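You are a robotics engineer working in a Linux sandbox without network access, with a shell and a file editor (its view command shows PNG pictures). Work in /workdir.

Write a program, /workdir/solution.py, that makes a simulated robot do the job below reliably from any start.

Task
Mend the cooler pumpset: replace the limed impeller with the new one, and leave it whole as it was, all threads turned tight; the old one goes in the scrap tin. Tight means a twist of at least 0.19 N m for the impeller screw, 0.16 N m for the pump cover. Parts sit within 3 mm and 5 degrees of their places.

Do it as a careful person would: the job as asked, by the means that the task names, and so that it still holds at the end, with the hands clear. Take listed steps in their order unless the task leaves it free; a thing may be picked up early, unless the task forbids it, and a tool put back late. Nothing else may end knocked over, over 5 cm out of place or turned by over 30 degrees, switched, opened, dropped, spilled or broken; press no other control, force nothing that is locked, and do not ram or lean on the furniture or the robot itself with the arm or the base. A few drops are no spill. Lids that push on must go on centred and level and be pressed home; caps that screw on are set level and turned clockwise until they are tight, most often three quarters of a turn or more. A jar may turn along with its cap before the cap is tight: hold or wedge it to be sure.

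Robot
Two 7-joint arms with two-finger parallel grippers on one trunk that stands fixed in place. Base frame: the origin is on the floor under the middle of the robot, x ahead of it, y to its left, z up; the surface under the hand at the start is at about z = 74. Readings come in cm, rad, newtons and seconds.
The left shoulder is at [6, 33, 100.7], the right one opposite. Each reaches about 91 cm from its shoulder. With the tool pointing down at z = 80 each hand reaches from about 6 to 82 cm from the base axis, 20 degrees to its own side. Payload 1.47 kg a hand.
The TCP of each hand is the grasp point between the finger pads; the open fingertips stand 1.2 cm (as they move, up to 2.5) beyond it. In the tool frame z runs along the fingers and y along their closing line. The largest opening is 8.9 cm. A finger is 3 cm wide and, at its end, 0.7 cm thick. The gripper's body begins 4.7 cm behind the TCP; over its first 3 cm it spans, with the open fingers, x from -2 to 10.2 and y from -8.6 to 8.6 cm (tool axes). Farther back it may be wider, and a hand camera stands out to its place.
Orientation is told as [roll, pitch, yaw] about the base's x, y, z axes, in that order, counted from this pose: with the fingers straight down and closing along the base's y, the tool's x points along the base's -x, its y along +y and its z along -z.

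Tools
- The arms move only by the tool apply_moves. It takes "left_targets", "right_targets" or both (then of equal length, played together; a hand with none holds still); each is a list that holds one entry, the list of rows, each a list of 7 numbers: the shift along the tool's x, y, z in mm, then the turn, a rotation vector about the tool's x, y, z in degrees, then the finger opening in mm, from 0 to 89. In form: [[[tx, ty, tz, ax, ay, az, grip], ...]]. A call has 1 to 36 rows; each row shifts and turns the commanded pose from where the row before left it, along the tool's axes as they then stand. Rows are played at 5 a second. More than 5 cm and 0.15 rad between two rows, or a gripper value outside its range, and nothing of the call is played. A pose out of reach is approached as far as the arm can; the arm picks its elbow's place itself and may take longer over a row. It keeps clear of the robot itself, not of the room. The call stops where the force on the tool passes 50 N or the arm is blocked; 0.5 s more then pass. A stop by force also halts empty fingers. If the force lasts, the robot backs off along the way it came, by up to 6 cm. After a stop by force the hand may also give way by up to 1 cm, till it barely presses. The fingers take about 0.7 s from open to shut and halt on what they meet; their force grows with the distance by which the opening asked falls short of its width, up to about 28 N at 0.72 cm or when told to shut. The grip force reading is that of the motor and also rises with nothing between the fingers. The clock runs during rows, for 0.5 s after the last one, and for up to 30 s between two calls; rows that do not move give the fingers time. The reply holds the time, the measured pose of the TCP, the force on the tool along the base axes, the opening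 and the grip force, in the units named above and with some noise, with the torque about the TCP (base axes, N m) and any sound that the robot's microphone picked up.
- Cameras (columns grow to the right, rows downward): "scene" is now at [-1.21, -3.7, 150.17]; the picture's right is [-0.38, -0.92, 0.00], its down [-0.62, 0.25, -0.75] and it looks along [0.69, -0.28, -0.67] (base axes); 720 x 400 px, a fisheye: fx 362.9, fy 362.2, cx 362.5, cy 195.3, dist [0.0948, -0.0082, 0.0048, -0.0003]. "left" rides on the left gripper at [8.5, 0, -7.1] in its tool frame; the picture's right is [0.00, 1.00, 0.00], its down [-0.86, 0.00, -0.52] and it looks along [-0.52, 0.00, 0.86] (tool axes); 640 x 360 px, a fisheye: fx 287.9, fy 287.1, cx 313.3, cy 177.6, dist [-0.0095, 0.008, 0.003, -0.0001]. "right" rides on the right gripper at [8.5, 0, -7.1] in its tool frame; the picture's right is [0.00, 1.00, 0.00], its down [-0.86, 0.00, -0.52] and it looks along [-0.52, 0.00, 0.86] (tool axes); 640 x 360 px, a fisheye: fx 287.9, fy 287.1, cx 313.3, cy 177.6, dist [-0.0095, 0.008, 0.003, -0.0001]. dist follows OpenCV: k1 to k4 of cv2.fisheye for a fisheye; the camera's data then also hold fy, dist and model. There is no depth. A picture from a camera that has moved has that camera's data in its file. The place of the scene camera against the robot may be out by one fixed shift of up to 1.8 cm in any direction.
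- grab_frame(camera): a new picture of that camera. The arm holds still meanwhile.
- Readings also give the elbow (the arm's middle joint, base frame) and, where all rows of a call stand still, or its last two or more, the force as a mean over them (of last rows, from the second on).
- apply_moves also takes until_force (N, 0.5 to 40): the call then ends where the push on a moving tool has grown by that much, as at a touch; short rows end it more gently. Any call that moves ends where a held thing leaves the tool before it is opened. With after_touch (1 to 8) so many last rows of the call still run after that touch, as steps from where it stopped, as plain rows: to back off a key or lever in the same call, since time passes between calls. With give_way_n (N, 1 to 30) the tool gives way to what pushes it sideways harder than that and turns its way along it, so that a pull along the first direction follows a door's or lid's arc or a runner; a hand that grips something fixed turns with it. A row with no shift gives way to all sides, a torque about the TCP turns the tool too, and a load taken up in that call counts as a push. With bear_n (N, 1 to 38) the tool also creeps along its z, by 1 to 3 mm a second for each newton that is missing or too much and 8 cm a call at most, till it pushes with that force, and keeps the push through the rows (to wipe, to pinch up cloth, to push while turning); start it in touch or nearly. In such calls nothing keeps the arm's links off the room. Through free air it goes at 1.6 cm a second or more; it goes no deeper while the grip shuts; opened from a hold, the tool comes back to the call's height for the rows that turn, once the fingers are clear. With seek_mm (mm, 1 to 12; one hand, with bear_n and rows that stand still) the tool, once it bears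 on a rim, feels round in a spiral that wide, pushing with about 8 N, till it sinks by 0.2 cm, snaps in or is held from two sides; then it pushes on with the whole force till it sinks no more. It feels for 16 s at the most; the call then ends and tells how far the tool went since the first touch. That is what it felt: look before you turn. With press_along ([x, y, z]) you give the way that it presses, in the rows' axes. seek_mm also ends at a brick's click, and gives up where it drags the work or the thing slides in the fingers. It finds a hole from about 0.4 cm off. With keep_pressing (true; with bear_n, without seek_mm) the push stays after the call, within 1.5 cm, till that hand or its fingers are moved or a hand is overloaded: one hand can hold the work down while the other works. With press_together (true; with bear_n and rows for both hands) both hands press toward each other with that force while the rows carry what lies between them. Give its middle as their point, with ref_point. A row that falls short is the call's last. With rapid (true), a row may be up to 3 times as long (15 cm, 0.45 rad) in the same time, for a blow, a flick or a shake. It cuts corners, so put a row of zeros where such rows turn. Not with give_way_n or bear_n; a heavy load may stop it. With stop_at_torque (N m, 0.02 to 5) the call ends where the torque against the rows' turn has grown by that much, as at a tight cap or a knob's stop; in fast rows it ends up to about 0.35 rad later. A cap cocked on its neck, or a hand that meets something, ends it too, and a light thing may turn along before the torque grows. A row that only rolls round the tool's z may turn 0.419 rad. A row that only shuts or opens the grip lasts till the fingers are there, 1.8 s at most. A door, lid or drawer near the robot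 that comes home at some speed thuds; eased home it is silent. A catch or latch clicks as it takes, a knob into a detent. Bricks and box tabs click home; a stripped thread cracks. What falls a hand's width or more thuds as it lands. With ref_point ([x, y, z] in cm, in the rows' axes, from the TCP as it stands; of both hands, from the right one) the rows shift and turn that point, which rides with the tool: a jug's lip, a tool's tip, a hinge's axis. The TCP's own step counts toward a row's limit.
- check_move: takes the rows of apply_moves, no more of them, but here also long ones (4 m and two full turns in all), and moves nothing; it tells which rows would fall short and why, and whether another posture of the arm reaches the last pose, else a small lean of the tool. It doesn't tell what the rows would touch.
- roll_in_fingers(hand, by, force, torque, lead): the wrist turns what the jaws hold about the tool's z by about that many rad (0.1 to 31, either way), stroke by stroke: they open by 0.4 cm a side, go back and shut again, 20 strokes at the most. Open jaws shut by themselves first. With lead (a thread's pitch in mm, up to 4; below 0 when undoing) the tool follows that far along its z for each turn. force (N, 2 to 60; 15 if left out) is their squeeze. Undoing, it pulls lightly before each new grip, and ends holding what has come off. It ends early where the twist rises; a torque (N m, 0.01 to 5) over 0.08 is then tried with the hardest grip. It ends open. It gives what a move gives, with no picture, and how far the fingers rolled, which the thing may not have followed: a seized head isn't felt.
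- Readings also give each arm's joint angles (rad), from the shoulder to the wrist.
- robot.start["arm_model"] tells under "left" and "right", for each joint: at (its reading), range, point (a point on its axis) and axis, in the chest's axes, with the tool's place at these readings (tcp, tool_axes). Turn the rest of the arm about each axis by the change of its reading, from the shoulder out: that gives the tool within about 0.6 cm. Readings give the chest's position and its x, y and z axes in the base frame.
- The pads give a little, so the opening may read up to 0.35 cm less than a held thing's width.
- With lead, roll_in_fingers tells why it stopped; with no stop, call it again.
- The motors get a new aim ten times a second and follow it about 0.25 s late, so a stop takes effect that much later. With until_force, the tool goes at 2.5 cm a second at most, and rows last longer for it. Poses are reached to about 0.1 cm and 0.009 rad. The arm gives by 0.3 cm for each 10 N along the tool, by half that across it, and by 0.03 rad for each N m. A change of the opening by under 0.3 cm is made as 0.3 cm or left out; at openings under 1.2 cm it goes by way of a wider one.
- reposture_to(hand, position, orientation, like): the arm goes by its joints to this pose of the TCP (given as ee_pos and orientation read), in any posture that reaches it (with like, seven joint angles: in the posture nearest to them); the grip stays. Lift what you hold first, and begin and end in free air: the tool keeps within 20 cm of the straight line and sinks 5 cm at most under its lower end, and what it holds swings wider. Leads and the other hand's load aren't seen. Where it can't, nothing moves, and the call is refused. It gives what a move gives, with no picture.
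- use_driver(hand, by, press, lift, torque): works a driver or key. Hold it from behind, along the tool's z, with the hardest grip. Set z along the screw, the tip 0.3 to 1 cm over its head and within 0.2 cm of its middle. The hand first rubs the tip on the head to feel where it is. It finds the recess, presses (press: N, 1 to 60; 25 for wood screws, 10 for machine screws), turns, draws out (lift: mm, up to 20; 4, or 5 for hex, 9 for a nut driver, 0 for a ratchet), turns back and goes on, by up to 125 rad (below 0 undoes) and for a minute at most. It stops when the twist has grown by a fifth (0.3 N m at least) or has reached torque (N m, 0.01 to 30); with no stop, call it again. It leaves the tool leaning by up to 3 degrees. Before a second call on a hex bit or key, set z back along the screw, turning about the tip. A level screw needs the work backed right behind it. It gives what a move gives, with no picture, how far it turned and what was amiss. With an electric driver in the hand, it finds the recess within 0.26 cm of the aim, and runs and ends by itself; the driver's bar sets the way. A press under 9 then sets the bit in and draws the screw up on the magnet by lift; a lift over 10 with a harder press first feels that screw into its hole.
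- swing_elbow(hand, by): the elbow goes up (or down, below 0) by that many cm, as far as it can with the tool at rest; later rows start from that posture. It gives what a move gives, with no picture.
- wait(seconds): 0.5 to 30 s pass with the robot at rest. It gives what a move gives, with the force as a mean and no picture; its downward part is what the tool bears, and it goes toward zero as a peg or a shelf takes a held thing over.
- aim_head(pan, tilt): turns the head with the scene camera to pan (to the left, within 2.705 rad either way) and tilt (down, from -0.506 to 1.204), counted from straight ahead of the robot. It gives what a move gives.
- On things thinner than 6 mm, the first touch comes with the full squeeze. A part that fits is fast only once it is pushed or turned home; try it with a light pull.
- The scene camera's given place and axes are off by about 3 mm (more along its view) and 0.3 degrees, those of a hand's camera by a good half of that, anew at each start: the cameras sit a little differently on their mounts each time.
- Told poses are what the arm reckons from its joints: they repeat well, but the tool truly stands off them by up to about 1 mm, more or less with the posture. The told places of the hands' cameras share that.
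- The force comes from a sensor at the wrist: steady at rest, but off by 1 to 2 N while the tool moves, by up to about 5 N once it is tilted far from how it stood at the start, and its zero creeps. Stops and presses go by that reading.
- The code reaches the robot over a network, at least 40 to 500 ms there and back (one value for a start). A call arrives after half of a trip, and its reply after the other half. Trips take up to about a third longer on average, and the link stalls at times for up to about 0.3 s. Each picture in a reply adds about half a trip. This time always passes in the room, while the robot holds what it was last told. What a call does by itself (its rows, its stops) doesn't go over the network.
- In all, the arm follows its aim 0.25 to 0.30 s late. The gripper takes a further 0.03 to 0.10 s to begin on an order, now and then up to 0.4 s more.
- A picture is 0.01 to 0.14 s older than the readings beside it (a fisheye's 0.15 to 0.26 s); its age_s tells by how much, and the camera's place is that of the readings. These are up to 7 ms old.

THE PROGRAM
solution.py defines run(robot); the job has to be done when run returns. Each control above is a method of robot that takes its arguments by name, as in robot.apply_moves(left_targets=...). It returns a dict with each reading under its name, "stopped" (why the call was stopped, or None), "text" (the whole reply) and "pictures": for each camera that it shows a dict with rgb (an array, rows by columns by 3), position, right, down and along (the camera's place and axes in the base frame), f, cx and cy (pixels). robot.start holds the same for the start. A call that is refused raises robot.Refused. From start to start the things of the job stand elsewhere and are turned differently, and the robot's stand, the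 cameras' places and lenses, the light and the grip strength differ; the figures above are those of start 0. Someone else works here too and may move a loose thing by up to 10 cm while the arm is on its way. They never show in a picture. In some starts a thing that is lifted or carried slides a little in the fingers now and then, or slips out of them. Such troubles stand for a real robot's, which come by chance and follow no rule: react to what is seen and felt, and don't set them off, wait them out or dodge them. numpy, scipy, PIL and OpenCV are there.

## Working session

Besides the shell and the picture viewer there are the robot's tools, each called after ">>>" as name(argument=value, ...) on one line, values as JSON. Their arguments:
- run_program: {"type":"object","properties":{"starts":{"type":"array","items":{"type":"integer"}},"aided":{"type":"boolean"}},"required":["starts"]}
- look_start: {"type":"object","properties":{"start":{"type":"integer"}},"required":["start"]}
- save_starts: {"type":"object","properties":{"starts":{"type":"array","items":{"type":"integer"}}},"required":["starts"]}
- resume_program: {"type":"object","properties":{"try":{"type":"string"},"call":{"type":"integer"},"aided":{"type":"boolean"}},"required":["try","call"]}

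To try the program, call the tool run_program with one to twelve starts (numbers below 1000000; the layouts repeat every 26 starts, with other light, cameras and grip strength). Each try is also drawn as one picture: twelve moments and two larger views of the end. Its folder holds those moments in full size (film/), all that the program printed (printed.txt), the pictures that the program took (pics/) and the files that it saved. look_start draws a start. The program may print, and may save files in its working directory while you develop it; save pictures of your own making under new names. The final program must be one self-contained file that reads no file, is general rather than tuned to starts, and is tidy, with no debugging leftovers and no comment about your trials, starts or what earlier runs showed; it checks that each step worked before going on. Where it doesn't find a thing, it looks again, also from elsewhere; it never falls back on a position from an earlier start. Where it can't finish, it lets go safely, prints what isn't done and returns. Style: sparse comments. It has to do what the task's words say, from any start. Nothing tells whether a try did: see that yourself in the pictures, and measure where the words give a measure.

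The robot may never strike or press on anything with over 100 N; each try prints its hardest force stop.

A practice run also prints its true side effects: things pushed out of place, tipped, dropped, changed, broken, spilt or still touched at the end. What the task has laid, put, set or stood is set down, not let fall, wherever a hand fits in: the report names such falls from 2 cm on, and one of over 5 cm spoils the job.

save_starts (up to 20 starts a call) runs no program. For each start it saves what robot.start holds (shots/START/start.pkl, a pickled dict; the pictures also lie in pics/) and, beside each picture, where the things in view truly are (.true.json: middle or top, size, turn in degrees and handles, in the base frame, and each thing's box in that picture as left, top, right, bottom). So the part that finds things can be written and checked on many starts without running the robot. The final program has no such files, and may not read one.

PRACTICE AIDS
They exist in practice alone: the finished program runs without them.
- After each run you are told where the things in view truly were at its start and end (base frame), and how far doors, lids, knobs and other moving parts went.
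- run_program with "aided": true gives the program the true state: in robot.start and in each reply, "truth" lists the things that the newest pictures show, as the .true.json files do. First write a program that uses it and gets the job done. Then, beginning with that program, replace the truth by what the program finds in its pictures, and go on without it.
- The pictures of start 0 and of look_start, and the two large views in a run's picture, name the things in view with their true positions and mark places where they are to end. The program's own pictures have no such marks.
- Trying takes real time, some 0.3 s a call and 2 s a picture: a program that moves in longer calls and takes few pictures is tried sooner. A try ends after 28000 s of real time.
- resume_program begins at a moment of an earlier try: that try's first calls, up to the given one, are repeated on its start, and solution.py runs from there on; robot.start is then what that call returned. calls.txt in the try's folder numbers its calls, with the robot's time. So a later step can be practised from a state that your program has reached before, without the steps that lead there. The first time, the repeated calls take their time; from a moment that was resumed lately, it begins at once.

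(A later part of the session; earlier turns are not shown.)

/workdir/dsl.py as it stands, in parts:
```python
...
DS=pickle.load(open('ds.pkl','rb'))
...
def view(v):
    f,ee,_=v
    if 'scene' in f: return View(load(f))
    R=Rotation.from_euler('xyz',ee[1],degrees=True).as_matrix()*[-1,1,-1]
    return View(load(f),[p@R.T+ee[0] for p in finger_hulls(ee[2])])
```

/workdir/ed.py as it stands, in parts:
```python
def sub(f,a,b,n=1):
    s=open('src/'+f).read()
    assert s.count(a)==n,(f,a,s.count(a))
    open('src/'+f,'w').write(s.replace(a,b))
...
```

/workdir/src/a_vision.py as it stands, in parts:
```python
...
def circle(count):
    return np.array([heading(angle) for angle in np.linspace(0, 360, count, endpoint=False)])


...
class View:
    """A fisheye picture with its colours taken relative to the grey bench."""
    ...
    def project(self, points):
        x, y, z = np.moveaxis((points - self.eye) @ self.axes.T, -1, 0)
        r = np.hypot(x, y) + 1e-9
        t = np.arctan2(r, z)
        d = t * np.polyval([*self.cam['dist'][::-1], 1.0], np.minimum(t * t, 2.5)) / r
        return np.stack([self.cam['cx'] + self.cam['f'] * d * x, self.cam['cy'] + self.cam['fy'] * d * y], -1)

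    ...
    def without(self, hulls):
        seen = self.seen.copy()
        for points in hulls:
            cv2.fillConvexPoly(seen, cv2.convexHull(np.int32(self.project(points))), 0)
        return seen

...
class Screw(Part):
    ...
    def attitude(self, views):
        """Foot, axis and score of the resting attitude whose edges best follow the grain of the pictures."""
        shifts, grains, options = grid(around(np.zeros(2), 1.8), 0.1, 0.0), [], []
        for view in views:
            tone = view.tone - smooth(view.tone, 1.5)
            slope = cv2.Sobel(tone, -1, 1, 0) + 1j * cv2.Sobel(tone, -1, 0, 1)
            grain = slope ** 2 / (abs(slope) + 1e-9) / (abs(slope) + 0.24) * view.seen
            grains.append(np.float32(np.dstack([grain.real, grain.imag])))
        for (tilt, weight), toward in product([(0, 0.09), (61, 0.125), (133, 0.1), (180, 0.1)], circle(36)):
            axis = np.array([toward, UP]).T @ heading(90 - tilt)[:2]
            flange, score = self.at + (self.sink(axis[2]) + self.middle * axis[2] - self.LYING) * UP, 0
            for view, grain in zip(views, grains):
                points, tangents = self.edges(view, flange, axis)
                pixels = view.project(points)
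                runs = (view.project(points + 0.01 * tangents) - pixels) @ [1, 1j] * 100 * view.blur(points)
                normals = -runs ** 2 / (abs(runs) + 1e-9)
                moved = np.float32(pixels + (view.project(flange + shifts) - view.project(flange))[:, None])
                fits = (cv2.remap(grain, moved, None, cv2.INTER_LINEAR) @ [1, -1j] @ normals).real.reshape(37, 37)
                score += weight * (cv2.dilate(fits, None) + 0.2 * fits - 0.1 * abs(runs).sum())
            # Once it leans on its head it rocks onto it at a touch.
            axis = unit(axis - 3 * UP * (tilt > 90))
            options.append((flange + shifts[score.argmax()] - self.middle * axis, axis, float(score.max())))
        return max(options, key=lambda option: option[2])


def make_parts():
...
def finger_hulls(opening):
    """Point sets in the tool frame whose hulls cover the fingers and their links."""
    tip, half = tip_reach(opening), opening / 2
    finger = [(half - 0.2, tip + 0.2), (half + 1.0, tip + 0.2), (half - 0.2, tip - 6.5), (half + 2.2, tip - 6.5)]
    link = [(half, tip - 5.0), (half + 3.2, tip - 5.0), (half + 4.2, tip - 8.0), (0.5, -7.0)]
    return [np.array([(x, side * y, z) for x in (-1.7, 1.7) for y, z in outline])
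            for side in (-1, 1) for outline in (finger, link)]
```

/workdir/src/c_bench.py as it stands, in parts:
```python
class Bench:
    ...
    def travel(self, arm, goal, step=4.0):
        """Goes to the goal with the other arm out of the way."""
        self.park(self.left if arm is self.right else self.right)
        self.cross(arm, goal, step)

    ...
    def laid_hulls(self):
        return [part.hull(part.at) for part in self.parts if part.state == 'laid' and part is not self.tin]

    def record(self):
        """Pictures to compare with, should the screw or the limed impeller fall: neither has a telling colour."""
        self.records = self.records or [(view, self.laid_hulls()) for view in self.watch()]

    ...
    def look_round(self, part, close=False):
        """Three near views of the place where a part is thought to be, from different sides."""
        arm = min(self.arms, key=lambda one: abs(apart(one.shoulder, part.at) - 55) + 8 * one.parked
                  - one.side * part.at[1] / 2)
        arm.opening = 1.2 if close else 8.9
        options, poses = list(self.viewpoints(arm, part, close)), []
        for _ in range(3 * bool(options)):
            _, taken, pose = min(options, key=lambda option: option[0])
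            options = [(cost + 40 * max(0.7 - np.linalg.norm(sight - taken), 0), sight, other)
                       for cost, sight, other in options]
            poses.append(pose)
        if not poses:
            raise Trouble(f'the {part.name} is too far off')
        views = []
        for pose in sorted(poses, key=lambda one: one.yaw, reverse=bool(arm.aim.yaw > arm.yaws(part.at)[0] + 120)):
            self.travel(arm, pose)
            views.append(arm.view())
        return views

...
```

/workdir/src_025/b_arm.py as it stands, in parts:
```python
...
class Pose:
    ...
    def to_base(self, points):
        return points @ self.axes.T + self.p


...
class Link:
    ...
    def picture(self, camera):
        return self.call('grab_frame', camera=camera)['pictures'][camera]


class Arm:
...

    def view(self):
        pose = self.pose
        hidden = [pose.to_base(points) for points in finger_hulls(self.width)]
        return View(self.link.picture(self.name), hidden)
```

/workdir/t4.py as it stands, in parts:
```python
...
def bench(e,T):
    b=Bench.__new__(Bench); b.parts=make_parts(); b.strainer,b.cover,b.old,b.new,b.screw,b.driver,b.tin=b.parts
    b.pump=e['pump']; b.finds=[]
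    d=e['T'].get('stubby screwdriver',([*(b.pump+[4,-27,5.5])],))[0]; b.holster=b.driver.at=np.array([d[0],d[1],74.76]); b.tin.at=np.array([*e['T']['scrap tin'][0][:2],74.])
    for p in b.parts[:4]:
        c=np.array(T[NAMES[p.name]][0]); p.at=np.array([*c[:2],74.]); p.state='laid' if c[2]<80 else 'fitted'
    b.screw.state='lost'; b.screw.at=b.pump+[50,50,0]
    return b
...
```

```bash
cd /workdir; cp -r src src_026e; time python3 mock.py | tail -27; cat mock3.py; cat t4.py; cat t2.py; cat dsl.py ds.py par.sh
```

```text
0 [ 43 -19] [(56, -22), (50, -8), (44, 2)] t 576 calls 178 pics 18 stretch 64.30 j7 2.62 
1 [ 47 -23] [(58, -28), (50, -10), (50, 2)] t 579 calls 181 pics 18 stretch 64.21 j7 2.62 
2 [ 51 -17] [(50, -6), (58, -28), (50, 8)] t 583 calls 181 pics 18 stretch 64.39 j7 2.88 
3 [ 52 -19] [(50, -8), (58, -30), (48, 6)] t 573 calls 178 pics 18 stretch 64.30 j7 2.88 
4 [51  1] [(56, 22), (48, 12), (52, -10)] t 578 calls 179 pics 18 stretch 64.30 j7 2.62 
5 [ 45 -19] [(56, -22), (50, -8), (48, 4)] t 573 calls 178 pics 18 stretch 64.30 j7 2.62 
6 [ 60 -24] [(50, -10), (58, -36), (52, 4)] t 581 calls 181 pics 18 stretch 64.21 j7 2.88 
7 [ 59 -23] [(50, -10), (58, -34), (52, 4)] t 579 calls 181 pics 18 stretch 64.21 j7 2.88 
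8 [ 76 -12] [(56, -22), (50, -8), (50, 4), (44, 14)] t 593 calls 185 pics 19 stretch 64.36 j7 2.62 
9 [ 53 -20] [(50, -8), (58, -30), (50, 6)] t 583 calls 181 pics 18 stretch 64.39 j7 2.62 
10 [53 -7] [(50, 8), (54, 20), (42, -2)] t 576 calls 179 pics 18 stretch 64.30 j7 2.62 
11 [ 49 -18] [(58, -28), (50, -8), (52, 4)] t 579 calls 181 pics 18 stretch 64.21 j7 2.62 
12 [ 70 -17] [(56, -22), (50, -8), (50, 4)] t 573 calls 178 pics 18 stretch 64.30 j7 2.62 
13 [ 77 -19] [(58, -28), (50, -10), (52, 4), (40, 4)] t 603 calls 188 pics 19 stretch 64.39 j7 2.62 
14 [ 56 -22] [(50, -8), (58, -34), (46, 4)] t 574 calls 178 pics 18 stretch 64.30 j7 2.62 
15 [ 56 -28] [(50, -10), (58, -40), (44, 2)] t 583 calls 181 pics 18 stretch 64.21 j7 2.62 
16 [47 -6] [(50, 8), (56, 46), (36, -8)] t 581 calls 179 pics 18 stretch 64.30 j7 2.62 
17 [ 57 -18] [(58, -30), (52, -8), (56, 4)] t 584 calls 181 pics 18 stretch 64.40 j7 2.88 
18 [ 51 -24] [(50, -8), (58, -34), (50, 6)] t 574 calls 178 pics 18 stretch 64.39 j7 2.62 
19 [ 54 -11] [(58, -28), (58, -42), (50, 0), (50, 12)] t 601 calls 188 pics 19 stretch 64.40 j7 2.62 
20 [50 -6] [(58, -18), (58, -32), (50, 6)] t 581 calls 181 pics 18 stretch 64.39 j7 2.62 
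21 [ 70 -23] [(58, -28), (50, -10), (52, 4)] t 580 calls 181 pics 18 stretch 64.21 j7 2.62 
22 [ 72 -18] [(56, -22), (50, -8), (50, 4)] t 574 calls 178 pics 18 stretch 64.30 j7 2.62 
23 [ 71 -21] [(58, -28), (50, -10), (52, 4), (40, 4)] t 602 calls 188 pics 19 stretch 64.36 j7 2.62 
24 [ 38 -13] [(58, -18), (50, -8), (50, 4)] t 581 calls 181 pics 18 stretch 64.39 j7 2.62 
25 [50 -6] [(58, -28), (58, -42), (52, 4)] t 578 calls 181 pics 18 stretch 64.21 j7 2.62 
# shove/grip planners on parts lying against things
import sys,time
names=sys.argv[1].split(','); N=int(sys.argv[2]); sys.argv=sys.argv[:1]
exec(open('mock.py').read().split("for s in ([int")[0])
rng=np.random.default_rng(2)
TILTS={'screw':(61,61,180),'cover':(90,125,180,0),'strainer':(90,0),'driver':(80,),'old':(110,0)}
for name in names:
  for k in range(N):
    s=int(rng.integers(26))
    d=pickle.load(open(f'shots/{s}/start.pkl','rb')); T={}
    for c in ['scene','left','right']:
        for t in json.load(open(f'shots/{s}/pics/000_{c}.true.json'))['things']: T[t['name']]=t
    c=np.array(T['pump strainer']['centre'])
    TR={'strainer':c,'new impeller':T['new impeller']['centre'],'screwdriver':c+[4,-27,0],'scrap tin':T['kpump scrap']['top']}
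    M=Mock(d); job=Job(M); job.survey(); part=getattr(job,name); tilt=rng.choice(TILTS[name])
    for q in (job.strainer,job.cover): q.at=job.free_spot([job.worker],alone=True); q.state='laid'
    if name=='screw': job.old.at=job.free_spot(job.arms); job.old.state='laid'; job.new.state='fitted'
    part.state,part.at='lost',job.pump+50
    onboard=name in('screw','old') and rng.random()<0.3
    while True:
        p=job.pump+[rng.uniform(-14,14),rng.uniform(-34 if name=='driver' else -16,16),1.8*onboard]
        axis=np.sin(np.radians(tilt))*heading(rng.uniform(0,360))+np.cos(np.radians(tilt))*UP
        foot=p+part.sink(axis[2])*UP-part.middle*axis*[1,1,0]
        body=part.hull(foot,axis); body=np.vstack([body,(body+body.mean(0))/2,body.mean(0)])
        cl=job.clearance(body+0.3*UP*onboard*0,part) if not onboard else job.clearance(body+[0,0,1.5],part)
        if 0<cl.min()<(0.5 if not onboard else 9) and abs(job.ground(p,p[2]+1)-p[2])<.1: break
    out=[]; t0=time.time()
    for r in range(5):
        part.at=foot+part.middle*axis
        if axis[2]>0.99 and name!='screw':
            cost=min(job.plan_grip(a,Part(**{**{f:getattr(part,f) for f in ('name','outline','looks','middle','width','grip')},'at':foot}),0)[0] for a in job.arms)*2
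        else: cost=min((g[0] for g in job.grips_across(part,foot,axis)),default=99)
        if cost<=16: out.append('GRIP %.0f'%cost); break
        c2,arm,pose,stroke=min(job.shoves(part,foot,axis),key=lambda w:w[0],default=[None]*4)
        if arm is None: out.append('STUCK(%.0f)'%cost); break
        foot=foot+stroke-unit(stroke); arm.mishaps.append(pose)
        if name=='screw': axis=np.sin(np.radians(61))*-unit(stroke)+np.cos(np.radians(61))*UP
        mid=foot+part.middle*axis; foot[2]=job.ground(mid,mid[2])+part.sink(axis[2])
        out.append('shove%s %.0f %s t%d'%(arm.name[0],c2,stroke[:2].round(),np.linalg.norm(pose.tilt)))
    print(s,name,tilt,(p-job.pump).round(1),'ax',axis[:2].round(1),' | '.join(out),'%.0fs'%(time.time()-t0),flush=True)
from dsl import *
E=[e for e in DS if e['kind']=='changes' and e['part']=='screw']
C=[e for e in DS if e['kind']=='close']
NAMES={'strainer':'pump strainer','cover':'pump cover','limed impeller':'limed impeller','new impeller':'new impeller'}
def bench(e,T):
    b=Bench.__new__(Bench); b.parts=make_parts(); b.strainer,b.cover,b.old,b.new,b.screw,b.driver,b.tin=b.parts
    b.pump=e['pump']; b.finds=[]
    d=e['T'].get('stubby screwdriver',([*(b.pump+[4,-27,5.5])],))[0]; b.holster=b.driver.at=np.array([d[0],d[1],74.76]); b.tin.at=np.array([*e['T']['scrap tin'][0][:2],74.])
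    for p in b.parts[:4]:
        c=np.array(T[NAMES[p.name]][0]); p.at=np.array([*c[:2],74.]); p.state='laid' if c[2]<80 else 'fitted'
    b.screw.state='lost'; b.screw.at=b.pump+[50,50,0]
    return b
REC={}
def rec(e):
    if e['run'] not in REC: REC[e['run']]=[(view(v),bench(e,e['rec'][-1][2]).laid_hulls()) for v in e['rec']]
    return REC[e['run']]
def truth(e):
    later=[c for c in C if c['run']==e['run'] and 0<c['n']-e['n']<9]
    t=np.array((later[0] if later else e)['T']['impeller screw'][0])
    if later and 2<apart(t,later[0]['at'])<5.5: t=later[0]['at']
    return t
def ev(show=None):
    res=[]
    for i,e in enumerate(E):
        b=bench(e,e['T']); known=b.laid_hulls()+[b.cover.hull(b.seat(b.cover))]
        vs=[view(v).subtract(old,known+h) for v,(old,h) in zip(e['views'],rec(e))]
        pts=b.hiding_places(b.screw); t=truth(e); near=np.linalg.norm((pts-t)[:,:2],axis=1)<2.5
        f=b.screw.locate(vs,pts[~near],3); g=b.screw.locate(vs,pts[near],3) if near.any() else (t,0,np.nan)
        res.append((g[2],f[2],apart(g[0],t)))
        if show: print(i,e['run'],e['n'],'true %.2f d%.1f'%(g[2],apart(g[0],t)),(t-b.pump)[:2],'false %.2f'%f[2],(f[0]-b.pump))
        if show==i: cv2.imwrite('v/a.png',np.vstack([np.hstack([np.uint8(np.clip(128+v.tone*400,0,255)) for v in vs[k:k+2]]) for k in (0,2)]))
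    r=np.array(res); print('true',np.sort(r[:,0])[:8],'false',np.sort(r[:,1])[-8:],'wins',(r[:,0]>r[:,1]).sum(),'of',np.isfinite(r[:,0]).sum(),'d',np.percentile(r[:,2],[50,90,100]))
if __name__=='__main__': ev(int(sys.argv[1]))
from dsl import *
import time
LAB=[61,61,180,180,180,133,-1,-1,180,-1,180,180,61,61,180,180,180,180,133,133,180,133,133,180,180,180,-1,0,61,133,61,133,180,0,61,61,
180,61,61,0,61,61,61,-1,-1,-1,-1,-1,180,61,61,133,180,133,180,180,180,180,133,133,180,180]
E=[e for e in DS if e['kind']=='close'][:62]
screw=make_parts()[4]
VS=[[view(v) for v in e['views']] for e in E]
def edges(view, flange, axis, P):
    sight = unit(flange - view.eye)
    across, ring = unit(np.cross(sight, axis)), spokes(axis, 24)
    shank = [height * axis + side * across for height in np.linspace(-1.05, -0.1, 8) for side in (-P['sh'], P['sh'])]
    points = np.vstack([0.8 * ring, P['hr'] * ring[::2] + P['hh'] * axis, shank])
    tangents = np.vstack([np.cross(axis, ring), np.cross(axis, ring[::2]), np.tile(axis, (16, 1))])
    w=np.concatenate([np.ones(24),np.full(12,P['wh']),np.full(16,P['ws'])])
    behind = points @ axis / (sight @ axis)
    shown = (behind < 0.01) | (np.linalg.norm(points - behind[:, None] * sight, axis=1) > 0.8)
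    return flange + points[shown], tangents[shown], w[shown]
def attitude(self, views, P):
    n=2*P['n']+1
    shifts, grains, options = grid(around(np.zeros(2), P['n']*P['st']), P['st'], 0.0), [], {}
    for view in views:
        tone = view.tone - smooth(view.tone, P['hp'])
        slope = cv2.Sobel(tone, -1, 1, 0) + 1j * cv2.Sobel(tone, -1, 0, 1)
        grain = slope ** 2 / (abs(slope) + 1e-9) / (abs(slope) + P['k']) * view.seen
        if P.get('grey'): grain*=cv2.erode(smooth(view.mask('grey'),2),np.ones((P['grey'],)*2))
        grains.append(np.float32(np.dstack([grain.real, grain.imag])))
    for tilt, toward in [(0,UP*0),(180,UP*0),*product((61, 133), circle(P['az']))]:
        axis = np.array([toward, UP]).T @ heading(90 - tilt)[:2]
        flange, score = self.at + (self.sink(axis[2]) + self.middle * axis[2] - self.LYING) * UP, 0
        for view, grain in zip(views, grains):
            points, tangents, w = edges(view, flange, axis, P)
            pixels = view.project(points)
            runs = (view.project(points + 0.01 * tangents) - pixels) @ [1, 1j] * 100 * view.blur(points)*w
            normals = -runs ** 2 / (abs(runs) + 1e-9)
            moved = np.float32(pixels + (view.project(flange + shifts) - view.project(flange))[:, None])
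            fits = (cv2.remap(grain, moved, None, cv2.INTER_LINEAR).reshape(n*n,-1) @ np.float32(np.column_stack([normals.real,normals.imag]).ravel())).reshape(n, n)
            score += cv2.dilate(fits, np.ones((P['d'], P['d']))) + 0.2 * fits - P['b'] * abs(runs).sum()
        if score.max()>options.get(tilt,[-99])[0]: options[tilt]=(score.max(), flange + shifts[score.argmax()], axis)
    return options
P0=dict(n=22,st=0.08,hp=1.5,k=0.24,d=5,b=0.04,sh=.18,hr=.42,hh=.34,wh=1,ws=1,az=24)
def ev(verbose=False,**ch):
    P={**P0,**ch}; mar=[]; pos=[]; neg=[]; bad=[]
    for i,(e,vs,l) in enumerate(zip(E,VS,LAB)):
        screw.at=e['at']; o=attitude(screw,vs,P); best=max(o,key=lambda t:o[t][0])
        if l<0: neg.append(o[best][0])
        else:
            pos.append(o[best][0]); m=o[l][0]/max(o[t][0] for t in o if t!=l); mar.append(m)
            if m<1: bad.append((i,l,best))
        if verbose: print(i,l,best,{t:int(o[t][0]) for t in o},(o[best][1]-e['T']['impeller screw'][0])[:2])
    print(ch,'bad',bad,'margin',np.percentile(mar,[5,20,50]),'pos',np.sort(pos)[:4].round(),'neg',np.sort(neg).round(),flush=True)
if __name__=='__main__':
    t=time.time(); ev(True); print(time.time()-t)
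import pickle,sys,json,cv2,numpy as np
exec(''.join(open('src/'+f).read() for f in ['a_vision.py','b_arm.py','c_bench.py']))
def log(*a): pass
np.set_printoptions(precision=2,suppress=True)
DS=pickle.load(open('ds.pkl','rb'))
def load(f):
    d=json.load(open(f[:-4]+'.json')); d['rgb']=cv2.imread(f)[...,::-1]; return d
def view(v):
    f,ee,_=v
    if 'scene' in f: return View(load(f))
    R=Rotation.from_euler('xyz',ee[1],degrees=True).as_matrix()*[-1,1,-1]
    return View(load(f),[p@R.T+ee[0] for p in finger_hulls(ee[2])])
# data set of screw views from the logs of runs
import re,glob,json,pickle,sys,numpy as np
out=[]
for d in sorted(sum([glob.glob(f'runs/{r}_start*') for r in sys.argv[1:]],[])):
    pics=sorted(f for f in glob.glob(d+'/pics/*.png') if '/000_' not in f); pics.sort(key=lambda f:int(f.split('/')[-1].split('_')[0]))
    got=[]; T={}; ee={}; k=0; rec=None; at=None; step=None; pump=None
    for l in open(d+'/log.txt'):
        m=re.match(r'(\d+) t\S+ (\w) \S+ (\{.*?\} )?\s*(\[.*?\]) (\[.*?\]) F.* w (\S+)',l)
        if m: ee[m[2]]=(json.loads(m[4]),np.array(m[5][1:-1].split(),float),float(m[6]))
        m=re.match(r"(\d+) grab_frame \{'camera': '(\w+)'",l)
        if m:
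            assert m[2] in pics[k],(d,l,pics[k]); got.append((pics[k],ee.get(m[2][0].upper()),dict(T))); k+=1; n=int(m[1])
            if step=='remove_impeller' and rec is None and len(got)==k0+4: rec=got[-4:]
        m=re.match(r'\s+T (.*?) (\[.*?\]) tilt (\S+) yaw (\S+)',l)
        if m: T[m[1]]=(json.loads(m[2]),float(m[3]) if m[3]!='None' else 0,float(m[4]))
        m=re.match(r'\s+>> STEP (\S+)',l)
        if m: step=m[1]; k0=len(got)
        m=re.match(r'\s+>> PUMP \[(.*)\]',l)
        if m: pump=np.array(m[1].split(),float)
        m=re.match(r'\s+>> find (screw|limed impeller|screwdriver|cover|strainer|new impeller) (changes|None|\[.*?\]) (\[.*?\]|None) (\[.*?\]|None) (\S+)',l)
        if m:
            vec=lambda s: np.array(s[1:-1].split(),float) if s[0]=='[' else None
            foot=vec(m[3]); at=foot
            kind='changes' if m[2]=='changes' else 'over' if m[2]=='None' else 'near'
            out.append(dict(kind=kind,part=m[1],run=d[5:],n=n,views=got[-4 if kind=='changes' else -3:],rec=rec,foot=foot,axis=vec(m[4]),guess=vec(m[2]),score=float(m[5]),T=dict(T),pump=pump))
        m=re.match(r'\s+>> across screw (\S+)',l)
        if m: out.append(dict(kind='close',part='screw',run=d[5:],n=n,views=got[-3:],at=at+[0,0,1.16],est=float(m[1]),T=dict(T),pump=pump))
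pickle.dump(out,open('ds.pkl','wb'))
from collections import Counter
print(Counter((e['kind'],e['part']) for e in out))
f=$1; shift
(OMP_NUM_THREADS=1 python3 $f 0 "$@" > a.txt & OMP_NUM_THREADS=1 python3 $f 1 "$@" > b.txt; wait); cat a.txt b.txt
real	1m12.895s
user	1m12.787s
sys	0m0.138s
```

```bash
cd /workdir; time python3 mock4.py 2>&1 | tail -70 | cut -c1-200
```

```text
  >> check screw [ 54.27 -47.43  74.6 ] [ 52.59 -47.28  75.76] [ 0.15 -0.13 -0.98] -0.5054659290884997
locate 0.5s 90834
  >> find screw None [ 54.27 -47.43  73.44] [0. 0. 1.] 0.9
  >> check screw [ 54.27 -47.43  74.6 ] [ 52.59 -47.28  75.76] [ 0.15 -0.13 -0.98] -0.5054659290884996
locate 0.2s 90834
  >> find screw None [ 54.27 -47.43  73.44] [0. 0. 1.] 0.9
  >> check screw [ 54.27 -47.43  74.6 ] [ 52.59 -47.28  75.76] [ 0.15 -0.13 -0.98] -0.5054659290884997
locate 0.2s 90834
  >> find screw None [ 54.27 -47.43  73.44] [0. 0. 1.] 0.9
  >> check screw [ 54.27 -47.43  74.6 ] [ 52.59 -47.28  75.76] [ 0.15 -0.13 -0.98] -0.5054659290884996
locate 0.2s 90834
  >> find screw None [ 54.27 -47.43  73.44] [0. 0. 1.] 0.9
  >> check screw [ 54.27 -47.43  74.6 ] [ 52.59 -47.28  75.76] [ 0.15 -0.13 -0.98] -0.5054659290884997
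  >> TROUBLE the screw is not to be found
  >> STEP screw trip
locate 0.4s 49520
  >> find screw changes [ 50.   -20.    73.44] [0. 0. 1.] 0.9
  >> check screw [ 50.  -20.   74.6] [ 48.37 -21.8   75.76] [ 0.19  0.   -0.98] -0.12402931294598826
locate 0.6s 49309
  >> find screw changes [ 50.   -20.    73.44] [0. 0. 1.] 0.9
  >> check screw [ 50.  -20.   74.6] [ 48.37 -21.8   75.76] [ 0.19  0.   -0.98] -0.12402931294598828
locate 0.4s 49309
  >> find screw changes [ 50.   -20.    73.44] [0. 0. 1.] 0.9
  >> check screw [ 50.  -20.   74.6] [ 48.37 -21.8   75.76] [ 0.19  0.   -0.98] -0.12402931294598826
locate 0.7s 90834
  >> find screw None [ 50.   -20.    73.44] [0. 0. 1.] 0.9
  >> check screw [ 50.  -20.   74.6] [ 48.37 -21.8   75.76] [ 0.19  0.   -0.98] -0.12402931294598828
locate 0.6s 90834
  >> find screw None [ 50.   -20.    73.44] [0. 0. 1.] 0.9
  >> check screw [ 50.  -20.   74.6] [ 48.37 -21.8   75.76] [ 0.19  0.   -0.98] -0.12402931294598826
locate 0.7s 90834
  >> find screw None [ 50.   -20.    73.44] [0. 0. 1.] 0.9
  >> check screw [ 50.  -20.   74.6] [ 48.37 -21.8   75.76] [ 0.19  0.   -0.98] -0.12402931294598828
locate 0.3s 90834
  >> find screw None [ 50.   -20.    73.44] [0. 0. 1.] 0.9
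  >> check screw [ 50.  -20.   74.6] [ 48.37 -21.8   75.76] [ 0.19  0.   -0.98] -0.12402931294598826
locate 0.2s 90834
  >> find screw None [ 50.   -20.    73.44] [0. 0. 1.] 0.9
  >> check screw [ 50.  -20.   74.6] [ 48.37 -21.8   75.76] [ 0.19  0.   -0.98] -0.12402931294598828
locate 0.3s 90834
  >> find screw None [ 50.   -20.    73.44] [0. 0. 1.] 0.9
  >> check screw [ 50.  -20.   74.6] [ 48.37 -21.8   75.76] [ 0.19  0.   -0.98] -0.12402931294598826
locate 0.7s 90834
  >> find screw None [ 50.   -20.    73.44] [0. 0. 1.] 0.9
  >> check screw [ 50.  -20.   74.6] [ 48.37 -21.8   75.76] [ 0.19  0.   -0.98] -0.12402931294598828
locate 0.7s 90834
  >> find screw None [ 50.   -20.    73.44] [0. 0. 1.] 0.9
  >> check screw [ 50.  -20.   74.6] [ 48.37 -21.8   75.76] [ 0.19  0.   -0.98] -0.12402931294598826
locate 0.7s 90834
  >> find screw None [ 50.   -20.    73.44] [0. 0. 1.] 0.9
  >> check screw [ 50.  -20.   74.6] [ 48.37 -21.8   75.76] [ 0.19  0.   -0.98] -0.12402931294598828
locate 0.3s 90834
  >> find screw None [ 50.   -20.    73.44] [0. 0. 1.] 0.9
  >> check screw [ 50.  -20.   74.6] [ 48.37 -21.8   75.76] [ 0.19  0.   -0.98] -0.12402931294598826
locate 0.3s 90834
  >> find screw None [ 50.   -20.    73.44] [0. 0. 1.] 0.9
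  >> check screw [ 50.  -20.   74.6] [ 48.37 -21.8   75.76] [ 0.19  0.   -0.98] -0.12402931294598828
locate 0.3s 90834
  >> find screw None [ 50.   -20.    73.44] [0. 0. 1.] 0.9
  >> check screw [ 50.  -20.   74.6] [ 48.37 -21.8   75.76] [ 0.19  0.   -0.98] -0.12402931294598826
locate 0.6s 90834
  >> find screw None [ 50.   -20.    73.44] [0. 0. 1.] 0.9
  >> check screw [ 50.  -20.   74.6] [ 48.37 -21.8   75.76] [ 0.19  0.   -0.98] -0.12402931294598828
locate 0.7s 90834
  >> find screw None [ 50.   -20.    73.44] [0. 0. 1.] 0.9
  >> check screw [ 50.  -20.   74.6] [ 48.37 -21.8   75.76] [ 0.19  0.   -0.98] -0.12402931294598826
locate 0.8s 90834
  >> find screw None [ 50.   -20.    73.44] [0. 0. 1.] 0.9
  >> END
1001.3999999999996 64.39555752321158 2.8166082611341405
real	3m44.535s
user	4m41.885s
sys	0m10.608s
```

```bash
cd /workdir; cat > t7.py <<'E'
from dsl import *
import time
LAB=[61,61,180,180,180,133,-1,-1,180,-1,180,180,61,61,180,180,180,180,133,133,180,133,133,180,180,180,-1,0,61,133,61,133,180,0,61,61,
180,61,61,0,61,61,61,-1,-1,-1,-1,-1,180,61,61,133,180,133,180,180,180,180,133,133,180,180]
E=[e for e in DS if e['kind']=='close'][:62]
screw=make_parts()[4]
for i,(e,l) in enumerate(zip(E,LAB)):
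    screw.at=e['at']; f,a,s=screw.attitude([view(v) for v in e['views']]); t=np.degrees(np.arccos(a[2]))
    ok= s<0.6 if l<0 else (abs(t-l)<15 or (l==133 and t>160)) and s>=0.6
    if not ok or l<0 or s<0.85: print(i,e['run'],e['n'],l,int(t),'%.2f'%s,(f+1.16*a-e['pump']),np.array(e['T']['impeller screw'][0])-e['pump'],'' if ok else 'BAD')
E
time python3 t7.py; sed -i 's/b.finds=\[\]/b.finds=[]/' t4.py; time python3 t4.py 999
```

```text
6 026_start365 295 -1 61 1.10 [5.22 6.57 2.56] [-12.04  15.83   0.82] BAD
7 026_start365 321 -1 179 -0.71 [-15.34 -11.57   0.46] [-12.04  15.83   0.82] 
9 026_start365 363 -1 61 1.11 [-13.92  12.81   0.76] [-17.24  18.83   0.82] BAD
26 026_start371 162 -1 61 1.03 [4.94 7.28 2.56] [-7.98  8.68  0.82] BAD
28 026_start371 223 61 168 0.92 [-10.3    9.08   0.64] [-10.48   8.68   0.52] BAD
43 026_start384 184 -1 61 2.31 [-12.31   3.56   0.7 ] [ -0.11 101.28 -73.54] BAD
44 026_start384 210 -1 61 1.64 [-12.13   3.34   0.7 ] [ -0.11 101.28 -73.54] BAD
45 026_start384 237 -1 179 -0.55 [-8.53  3.36  0.4 ] [ -0.11 101.28 -73.54] 
46 026_start384 264 -1 179 -0.57 [-11.55  -9.94   0.4 ] [ -0.11 101.28 -73.54] 
47 026_start384 284 -1 61 1.67 [-0.53 -4.3   2.5 ] [ -0.11 101.28 -73.54] BAD
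0 026_start365 165 true 1.76 d0.3 [-7.14  4.73] false 0.46 [-12.5   13.77  -0.54]
1 026_start365 185 true 1.69 d0.3 [-7.24  7.93] false 0.56 [-12.5   13.77  -0.54]
2 026_start365 204 true 1.59 d0.5 [-6.34 11.37] false 0.83 [  2.9  -18.43  -0.54]
3 026_start365 223 true 1.95 d0.9 [-6.34 12.43] false 0.46 [-12.5   13.77  -0.54]
4 026_start365 242 true 1.73 d0.8 [-8.84 13.43] false 0.80 [  2.9  -18.43  -0.54]
5 026_start365 268 true 1.74 d0.7 [-9.24 15.03] false 0.84 [  2.62 -18.43  -0.54]
6 026_start365 289 true 1.96 d1.2 [-12.04  15.83] false 0.51 [-9.98 14.33 -0.54]
7 026_start365 314 true 1.97 d1.2 [-12.04  15.83] false 0.46 [-9.98 14.33 -0.54]
8 026_start365 336 true 1.83 d1.2 [-12.04  15.83] false 0.88 [  2.9  -18.43  -0.54]
9 026_start365 357 true 1.34 d1.2 [-17.24  18.83] false 0.89 [  2.9  -18.43  -0.54]
10 026_start365 382 true 1.52 d1.5 [-17.24  18.83] false 0.63 [-14.74  17.69  -0.54]
11 026_start365 401 true 1.49 d1.5 [-18.04  19.53] false 0.92 [  2.9  -18.43  -0.54]
12 026_start365 426 true 2.36 d1.0 [-17.34  20.73] false 0.72 [-15.02  19.65  -0.54]
13 026_start366 153 true 1.18 d0.4 [-7.42  4.97] false 0.75 [  4.78 -32.59  -0.64]
14 026_start366 173 true 0.91 d0.5 [-6.7   9.81] false 0.66 [  4.78 -32.31  -0.64]
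15 026_start366 195 true 2.25 d1.0 [-7.32 16.17] false 0.61 [-12.58   9.13  -0.64]
16 026_start366 214 true 1.98 d1.0 [-9.32 16.97] false 0.70 [  5.62 -21.11  -0.64]
17 026_start366 256 true 2.08 d1.1 [-12.52  17.67] false 0.68 [  5.62 -21.39  -0.64]
18 026_start366 277 true 2.34 d0.9 [-11.12  20.57] false 0.83 [-9.5  18.65 -0.64]
19 026_start366 296 true 1.82 d0.7 [-12.3   18.49] false 0.68 [  4.78 -32.59  -0.64]
20 026_start366 317 true 2.49 d0.7 [-10.52  20.57] false 0.66 [-12.58   8.85  -0.64]
21 026_start366 337 true 2.29 d1.0 [-12.32  23.27] false 0.77 [-10.06  22.01  -0.64]
22 026_start366 362 true 1.87 d0.9 [-11.52  21.47] false 0.67 [-5.58  7.17 -0.64]
23 026_start366 398 true 1.92 d0.6 [-12.02  18.27] false 0.66 [ 3.38 -2.07  1.16]
24 026_start366 418 true 1.76 d0.9 [-11.22  20.57] false 0.65 [ 6.18 -2.91 -0.64]
25 026_start371 156 true 1.23 d0.7 [-7.98  8.68] false 1.08 [-10.3   15.22  -0.54]
26 026_start371 180 true 0.97 d0.7 [-7.98  8.68] false 0.93 [17.14  9.62 -0.54]
27 026_start371 217 true 2.34 d0.4 [-10.48   8.68] false 0.97 [-10.3   15.22  -0.54]
28 026_start371 236 true 1.50 d0.6 [-13.88   7.78] false 0.94 [16.86  9.34 -0.54]
29 026_start371 298 true 2.06 d0.2 [12.52 -2.62] false 0.97 [-10.3   15.22  -0.54]
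30 026_start371 318 true 1.75 d0.2 [14.62 -1.22] false 0.99 [-10.3   15.22  -0.54]
31 026_start375 160 true 1.02 d1.0 [-11.56  12.19] false 0.60 [-10.38  15.23  -0.61]
32 026_start375 179 true 2.48 d0.4 [-6.96 16.99] false 0.74 [ -5.62 -12.77  -0.61]
33 026_start375 235 true 2.48 d0.7 [-12.96  14.09] false 0.51 [-10.66  12.99  -0.61]
34 026_start375 275 true 1.04 d0.6 [-12.36  -0.21] false 0.53 [-17.94  12.15  -0.61]
35 026_start375 296 true 1.66 d0.6 [-15.56  -3.61] false 0.80 [ -5.62 -12.77  -0.61]
36 026_start375 336 true 2.22 d0.8 [-14.26  16.19] false 0.73 [-11.78  15.51  -0.61]
37 026_start375 377 true 1.88 d1.1 [-13.36  13.49] false 0.47 [-18.22  12.43  -0.61]
38 026_start375 396 true 2.22 d0.7 [-11.96  14.69] false 0.74 [ -5.62 -12.77  -0.61]
39 026_start375 437 true 2.28 d0.5 [-3.76  9.69] false 0.85 [-1.7   8.23  1.19]
40 026_start375 456 true 1.02 d0.5 [-4.46  9.49] false 0.76 [ -5.62 -12.77  -0.61]
41 026_start384 178 true nan d0.0 [ -0.11 101.28] false 0.82 [-5.57 -7.94 -0.6 ]
42 026_start384 204 true nan d0.0 [ -0.11 101.28] false 0.80 [-0.81 16.98 -0.6 ]
43 026_start384 231 true nan d0.0 [ -0.11 101.28] false 0.80 [-5.57 -7.94 -0.6 ]
44 026_start384 258 true nan d0.0 [ -0.11 101.28] false 0.85 [-5.57 -8.22 -0.6 ]
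45 026_start384 277 true nan d0.0 [ -0.11 101.28] false 0.51 [-12.29  15.58  -0.6 ]
46 026_start389 160 true 1.27 d0.4 [-8.97  5.2 ] false 0.87 [-10.57  14.96  -0.57]
47 026_start389 180 true 2.42 d0.4 [-9.77  3.  ] false 0.88 [-10.85  15.24  -0.57]
48 026_start389 220 true 1.73 d0.3 [-7.47  8.7 ] false 0.92 [-10.85  15.24  -0.57]
49 026_start389 262 true 2.34 d0.6 [-14.17   0.7 ] false 0.85 [-10.85  15.24  -0.57]
50 026_start389 282 true 1.80 d0.2 [-14.67  -1.1 ] false 0.91 [-10.85  15.24  -0.57]
51 026_start389 325 true 1.97 d0.5 [-15.67  -4.5 ] false 0.86 [21.07 17.76 -0.57]
52 026_start389 345 true 1.10 d0.4 [-14.97  -6.3 ] false 0.89 [21.07 17.76 -0.57]
53 026_start389 364 true 1.54 d0.4 [-14.27  -4.2 ] false 0.91 [-10.85  15.24  -0.57]
54 026_start389 445 true 1.25 d0.8 [-15.07  -6.9 ] false 0.83 [21.07 17.76 -0.57]
true [0.91 0.97 1.02 1.02 1.04 1.1  1.18 1.23] false [0.92 0.92 0.93 0.94 0.97 0.97 0.99 1.08] wins 50 of 50 d [0.64 1.16 1.52]
real	1m22.277s
user	2m41.107s
sys	0m0.714s

real	1m38.995s
user	2m13.599s
sys	0m15.115s
```

```bash
cd /workdir; cat > t8.py <<'E'
from dsl import *
E=[e for e in DS if e['kind']=='close'][:62]
rows=[]
for i in map(int,sys.argv[1:]):
    e=E[i]; ims=[]
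    for v in e['views']:
        V=view(v); im=cv2.imread(v[0]); 
        for sx in(-1,1):
            for sy in (-1,1):
                u=V.project(e['pump']+[4.5*sx,7.5*sy,1.8]); cv2.circle(im,tuple(np.int32(u)),2,(0,0,255),-1)
        u=np.int32(V.project(e['at'])); cv2.circle(im,tuple(u),2,(0,255,0),-1)
        im=cv2.copyMakeBorder(im,100,100,100,100,0)[u[1]:u[1]+200,u[0]:u[0]+200]
        ims.append(cv2.resize(im,None,fx=1.5,fy=1.5,interpolation=cv2.INTER_CUBIC))
    rows.append(np.hstack(ims))
cv2.imwrite('v/a.png',np.vstack(rows))
E
python3 t8.py 6 9 26 47
```

```text
(no output)
```

View /workdir/v/a.png

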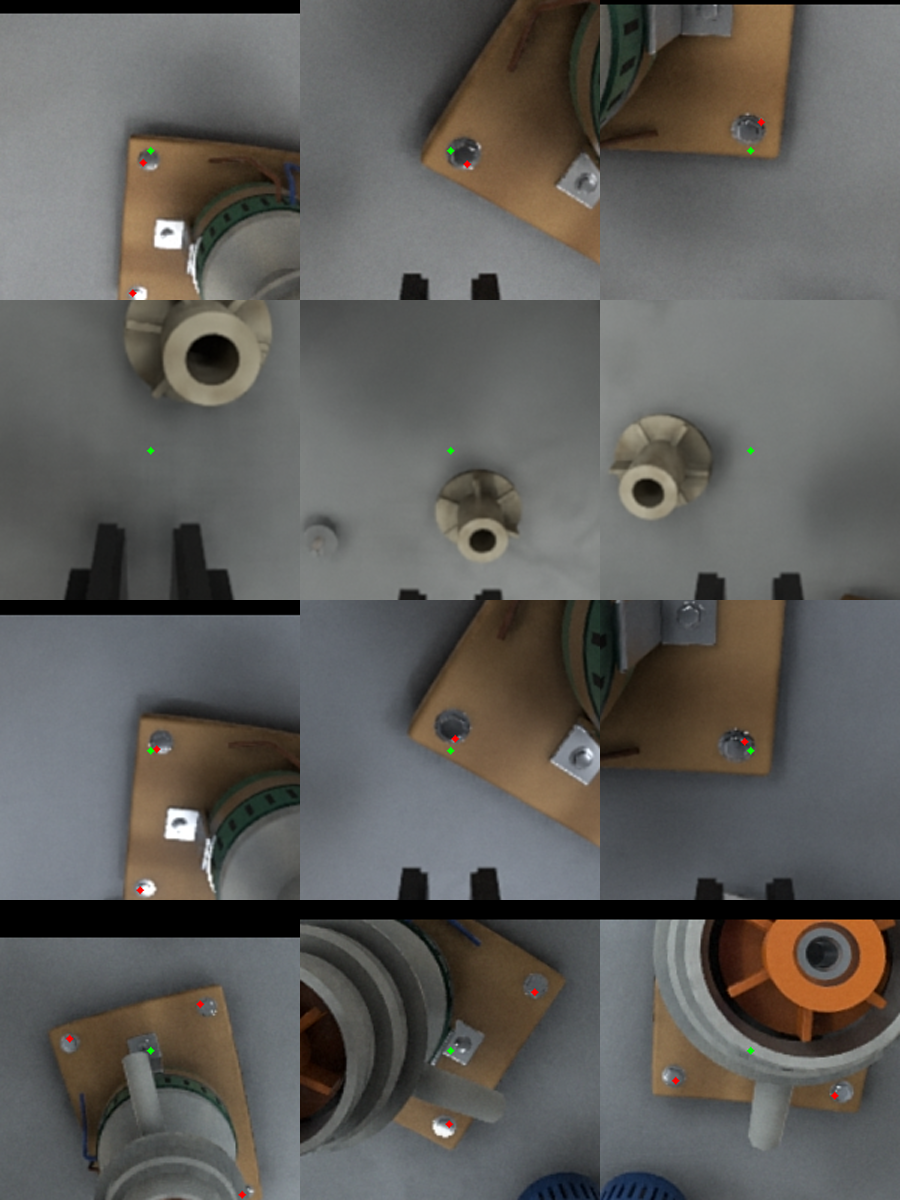

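```bash
cd /workdir; cat > e1.py <<'E'
from ed import *
sub('b_arm.py','''    def view(self):
        pose = self.pose
        hidden = [pose.to_base(points) for points in finger_hulls(self.width)]
        return View(self.link.picture(self.name), hidden)''','''    def view(self, hidden=()):
        fingers = map(self.pose.to_base, finger_hulls(self.width))
        return View(self.link.picture(self.name), [*fingers, *hidden])''')
sub('c_bench.py','''    def record(self):''','''    def fittings(self):
        """Hulls of the bright bolts and brackets on the pump's board."""
        places = self.turn * np.array([4.5 + 7.5j, 4.5 - 7.5j, -4.5 + 7.5j, -4.5 - 7.5j, 5.2j, -5.2j])
        return [self.pump + (at.real, at.imag, 2.0) + 0.7 * circle(8) for at in places]

    def record(self):''')
sub('c_bench.py','''            self.travel(arm, pose)
            views.append(arm.view())
        return views''','''            self.travel(arm, pose)
            views.append(arm.view(self.laid_hulls() + self.fittings() if part is self.screw else ()))
        return views''')
sub('a_vision.py','''(abs(slope) + 0.24) * view.seen''','''(abs(slope) + 0.24) * cv2.erode(view.seen, None, iterations=4)''')
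E
python3 e1.py
cat > t7.py <<'E'
from t4 import *
LAB=[61,61,180,180,180,133,-1,-1,180,-1,180,180,61,61,180,180,180,180,133,133,180,133,133,180,180,180,-1,0,61,133,61,133,180,0,61,61,
180,61,61,0,61,61,61,-1,-1,-1,-1,-1,180,61,61,133,180,133,180,180,180,180,133,133,180,180]
E=[e for e in DS if e['kind']=='close'][:62]
screw=make_parts()[4]
for i,(e,l) in enumerate(zip(E,LAB)):
    b=bench(e,e['T']); vs=[view(v) for v in e['views']]
    for v in vs: v.seen=v.without(b.laid_hulls()+b.fittings())
    screw.at=e['at']; f,a,s=screw.attitude(vs); t=np.degrees(np.arccos(a[2]))
    ok= s<0.6 if l<0 else (abs(t-l)<15 or (l==133 and t>160)) and s>=0.6
    if not ok or l<0 or s<0.95: print(i,e['run'],e['n'],l,int(t),'%.2f'%s,(f+1.16*a-e['pump']),np.array(e['T']['impeller screw'][0])-e['pump'],'' if ok else 'BAD')
E
time python3 t7.py
```

```text
6 026_start365 295 -1 61 1.08 [6.32 6.17 2.56] [-12.04  15.83   0.82] BAD
7 026_start365 321 -1 179 -0.71 [-15.34 -11.57   0.46] [-12.04  15.83   0.82] 
9 026_start365 363 -1 179 -0.71 [-10.52  14.41   0.46] [-17.24  18.83   0.82] 
26 026_start371 162 -1 168 0.07 [6.14 6.38 2.44] [-7.98  8.68  0.82] 
28 026_start371 223 61 168 0.92 [-10.3    9.08   0.64] [-10.48   8.68   0.52] BAD
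36 026_start375 282 180 179 0.85 [-12.2   -0.37   0.39] [-12.36  -0.21   0.75] 
43 026_start384 184 -1 179 -0.47 [-9.71  3.16  0.4 ] [ -0.11 101.28 -73.54] 
44 026_start384 210 -1 179 -0.52 [-11.73   2.04   0.4 ] [ -0.11 101.28 -73.54] 
45 026_start384 237 -1 179 -0.55 [-8.53  3.36  0.4 ] [ -0.11 101.28 -73.54] 
46 026_start384 264 -1 179 -0.57 [-11.55  -9.94   0.4 ] [ -0.11 101.28 -73.54] 
47 026_start384 284 -1 61 0.95 [ 1.07 -3.9   2.5 ] [ -0.11 101.28 -73.54] BAD
real	1m21.828s
user	2m40.912s
sys	0m0.184s
```

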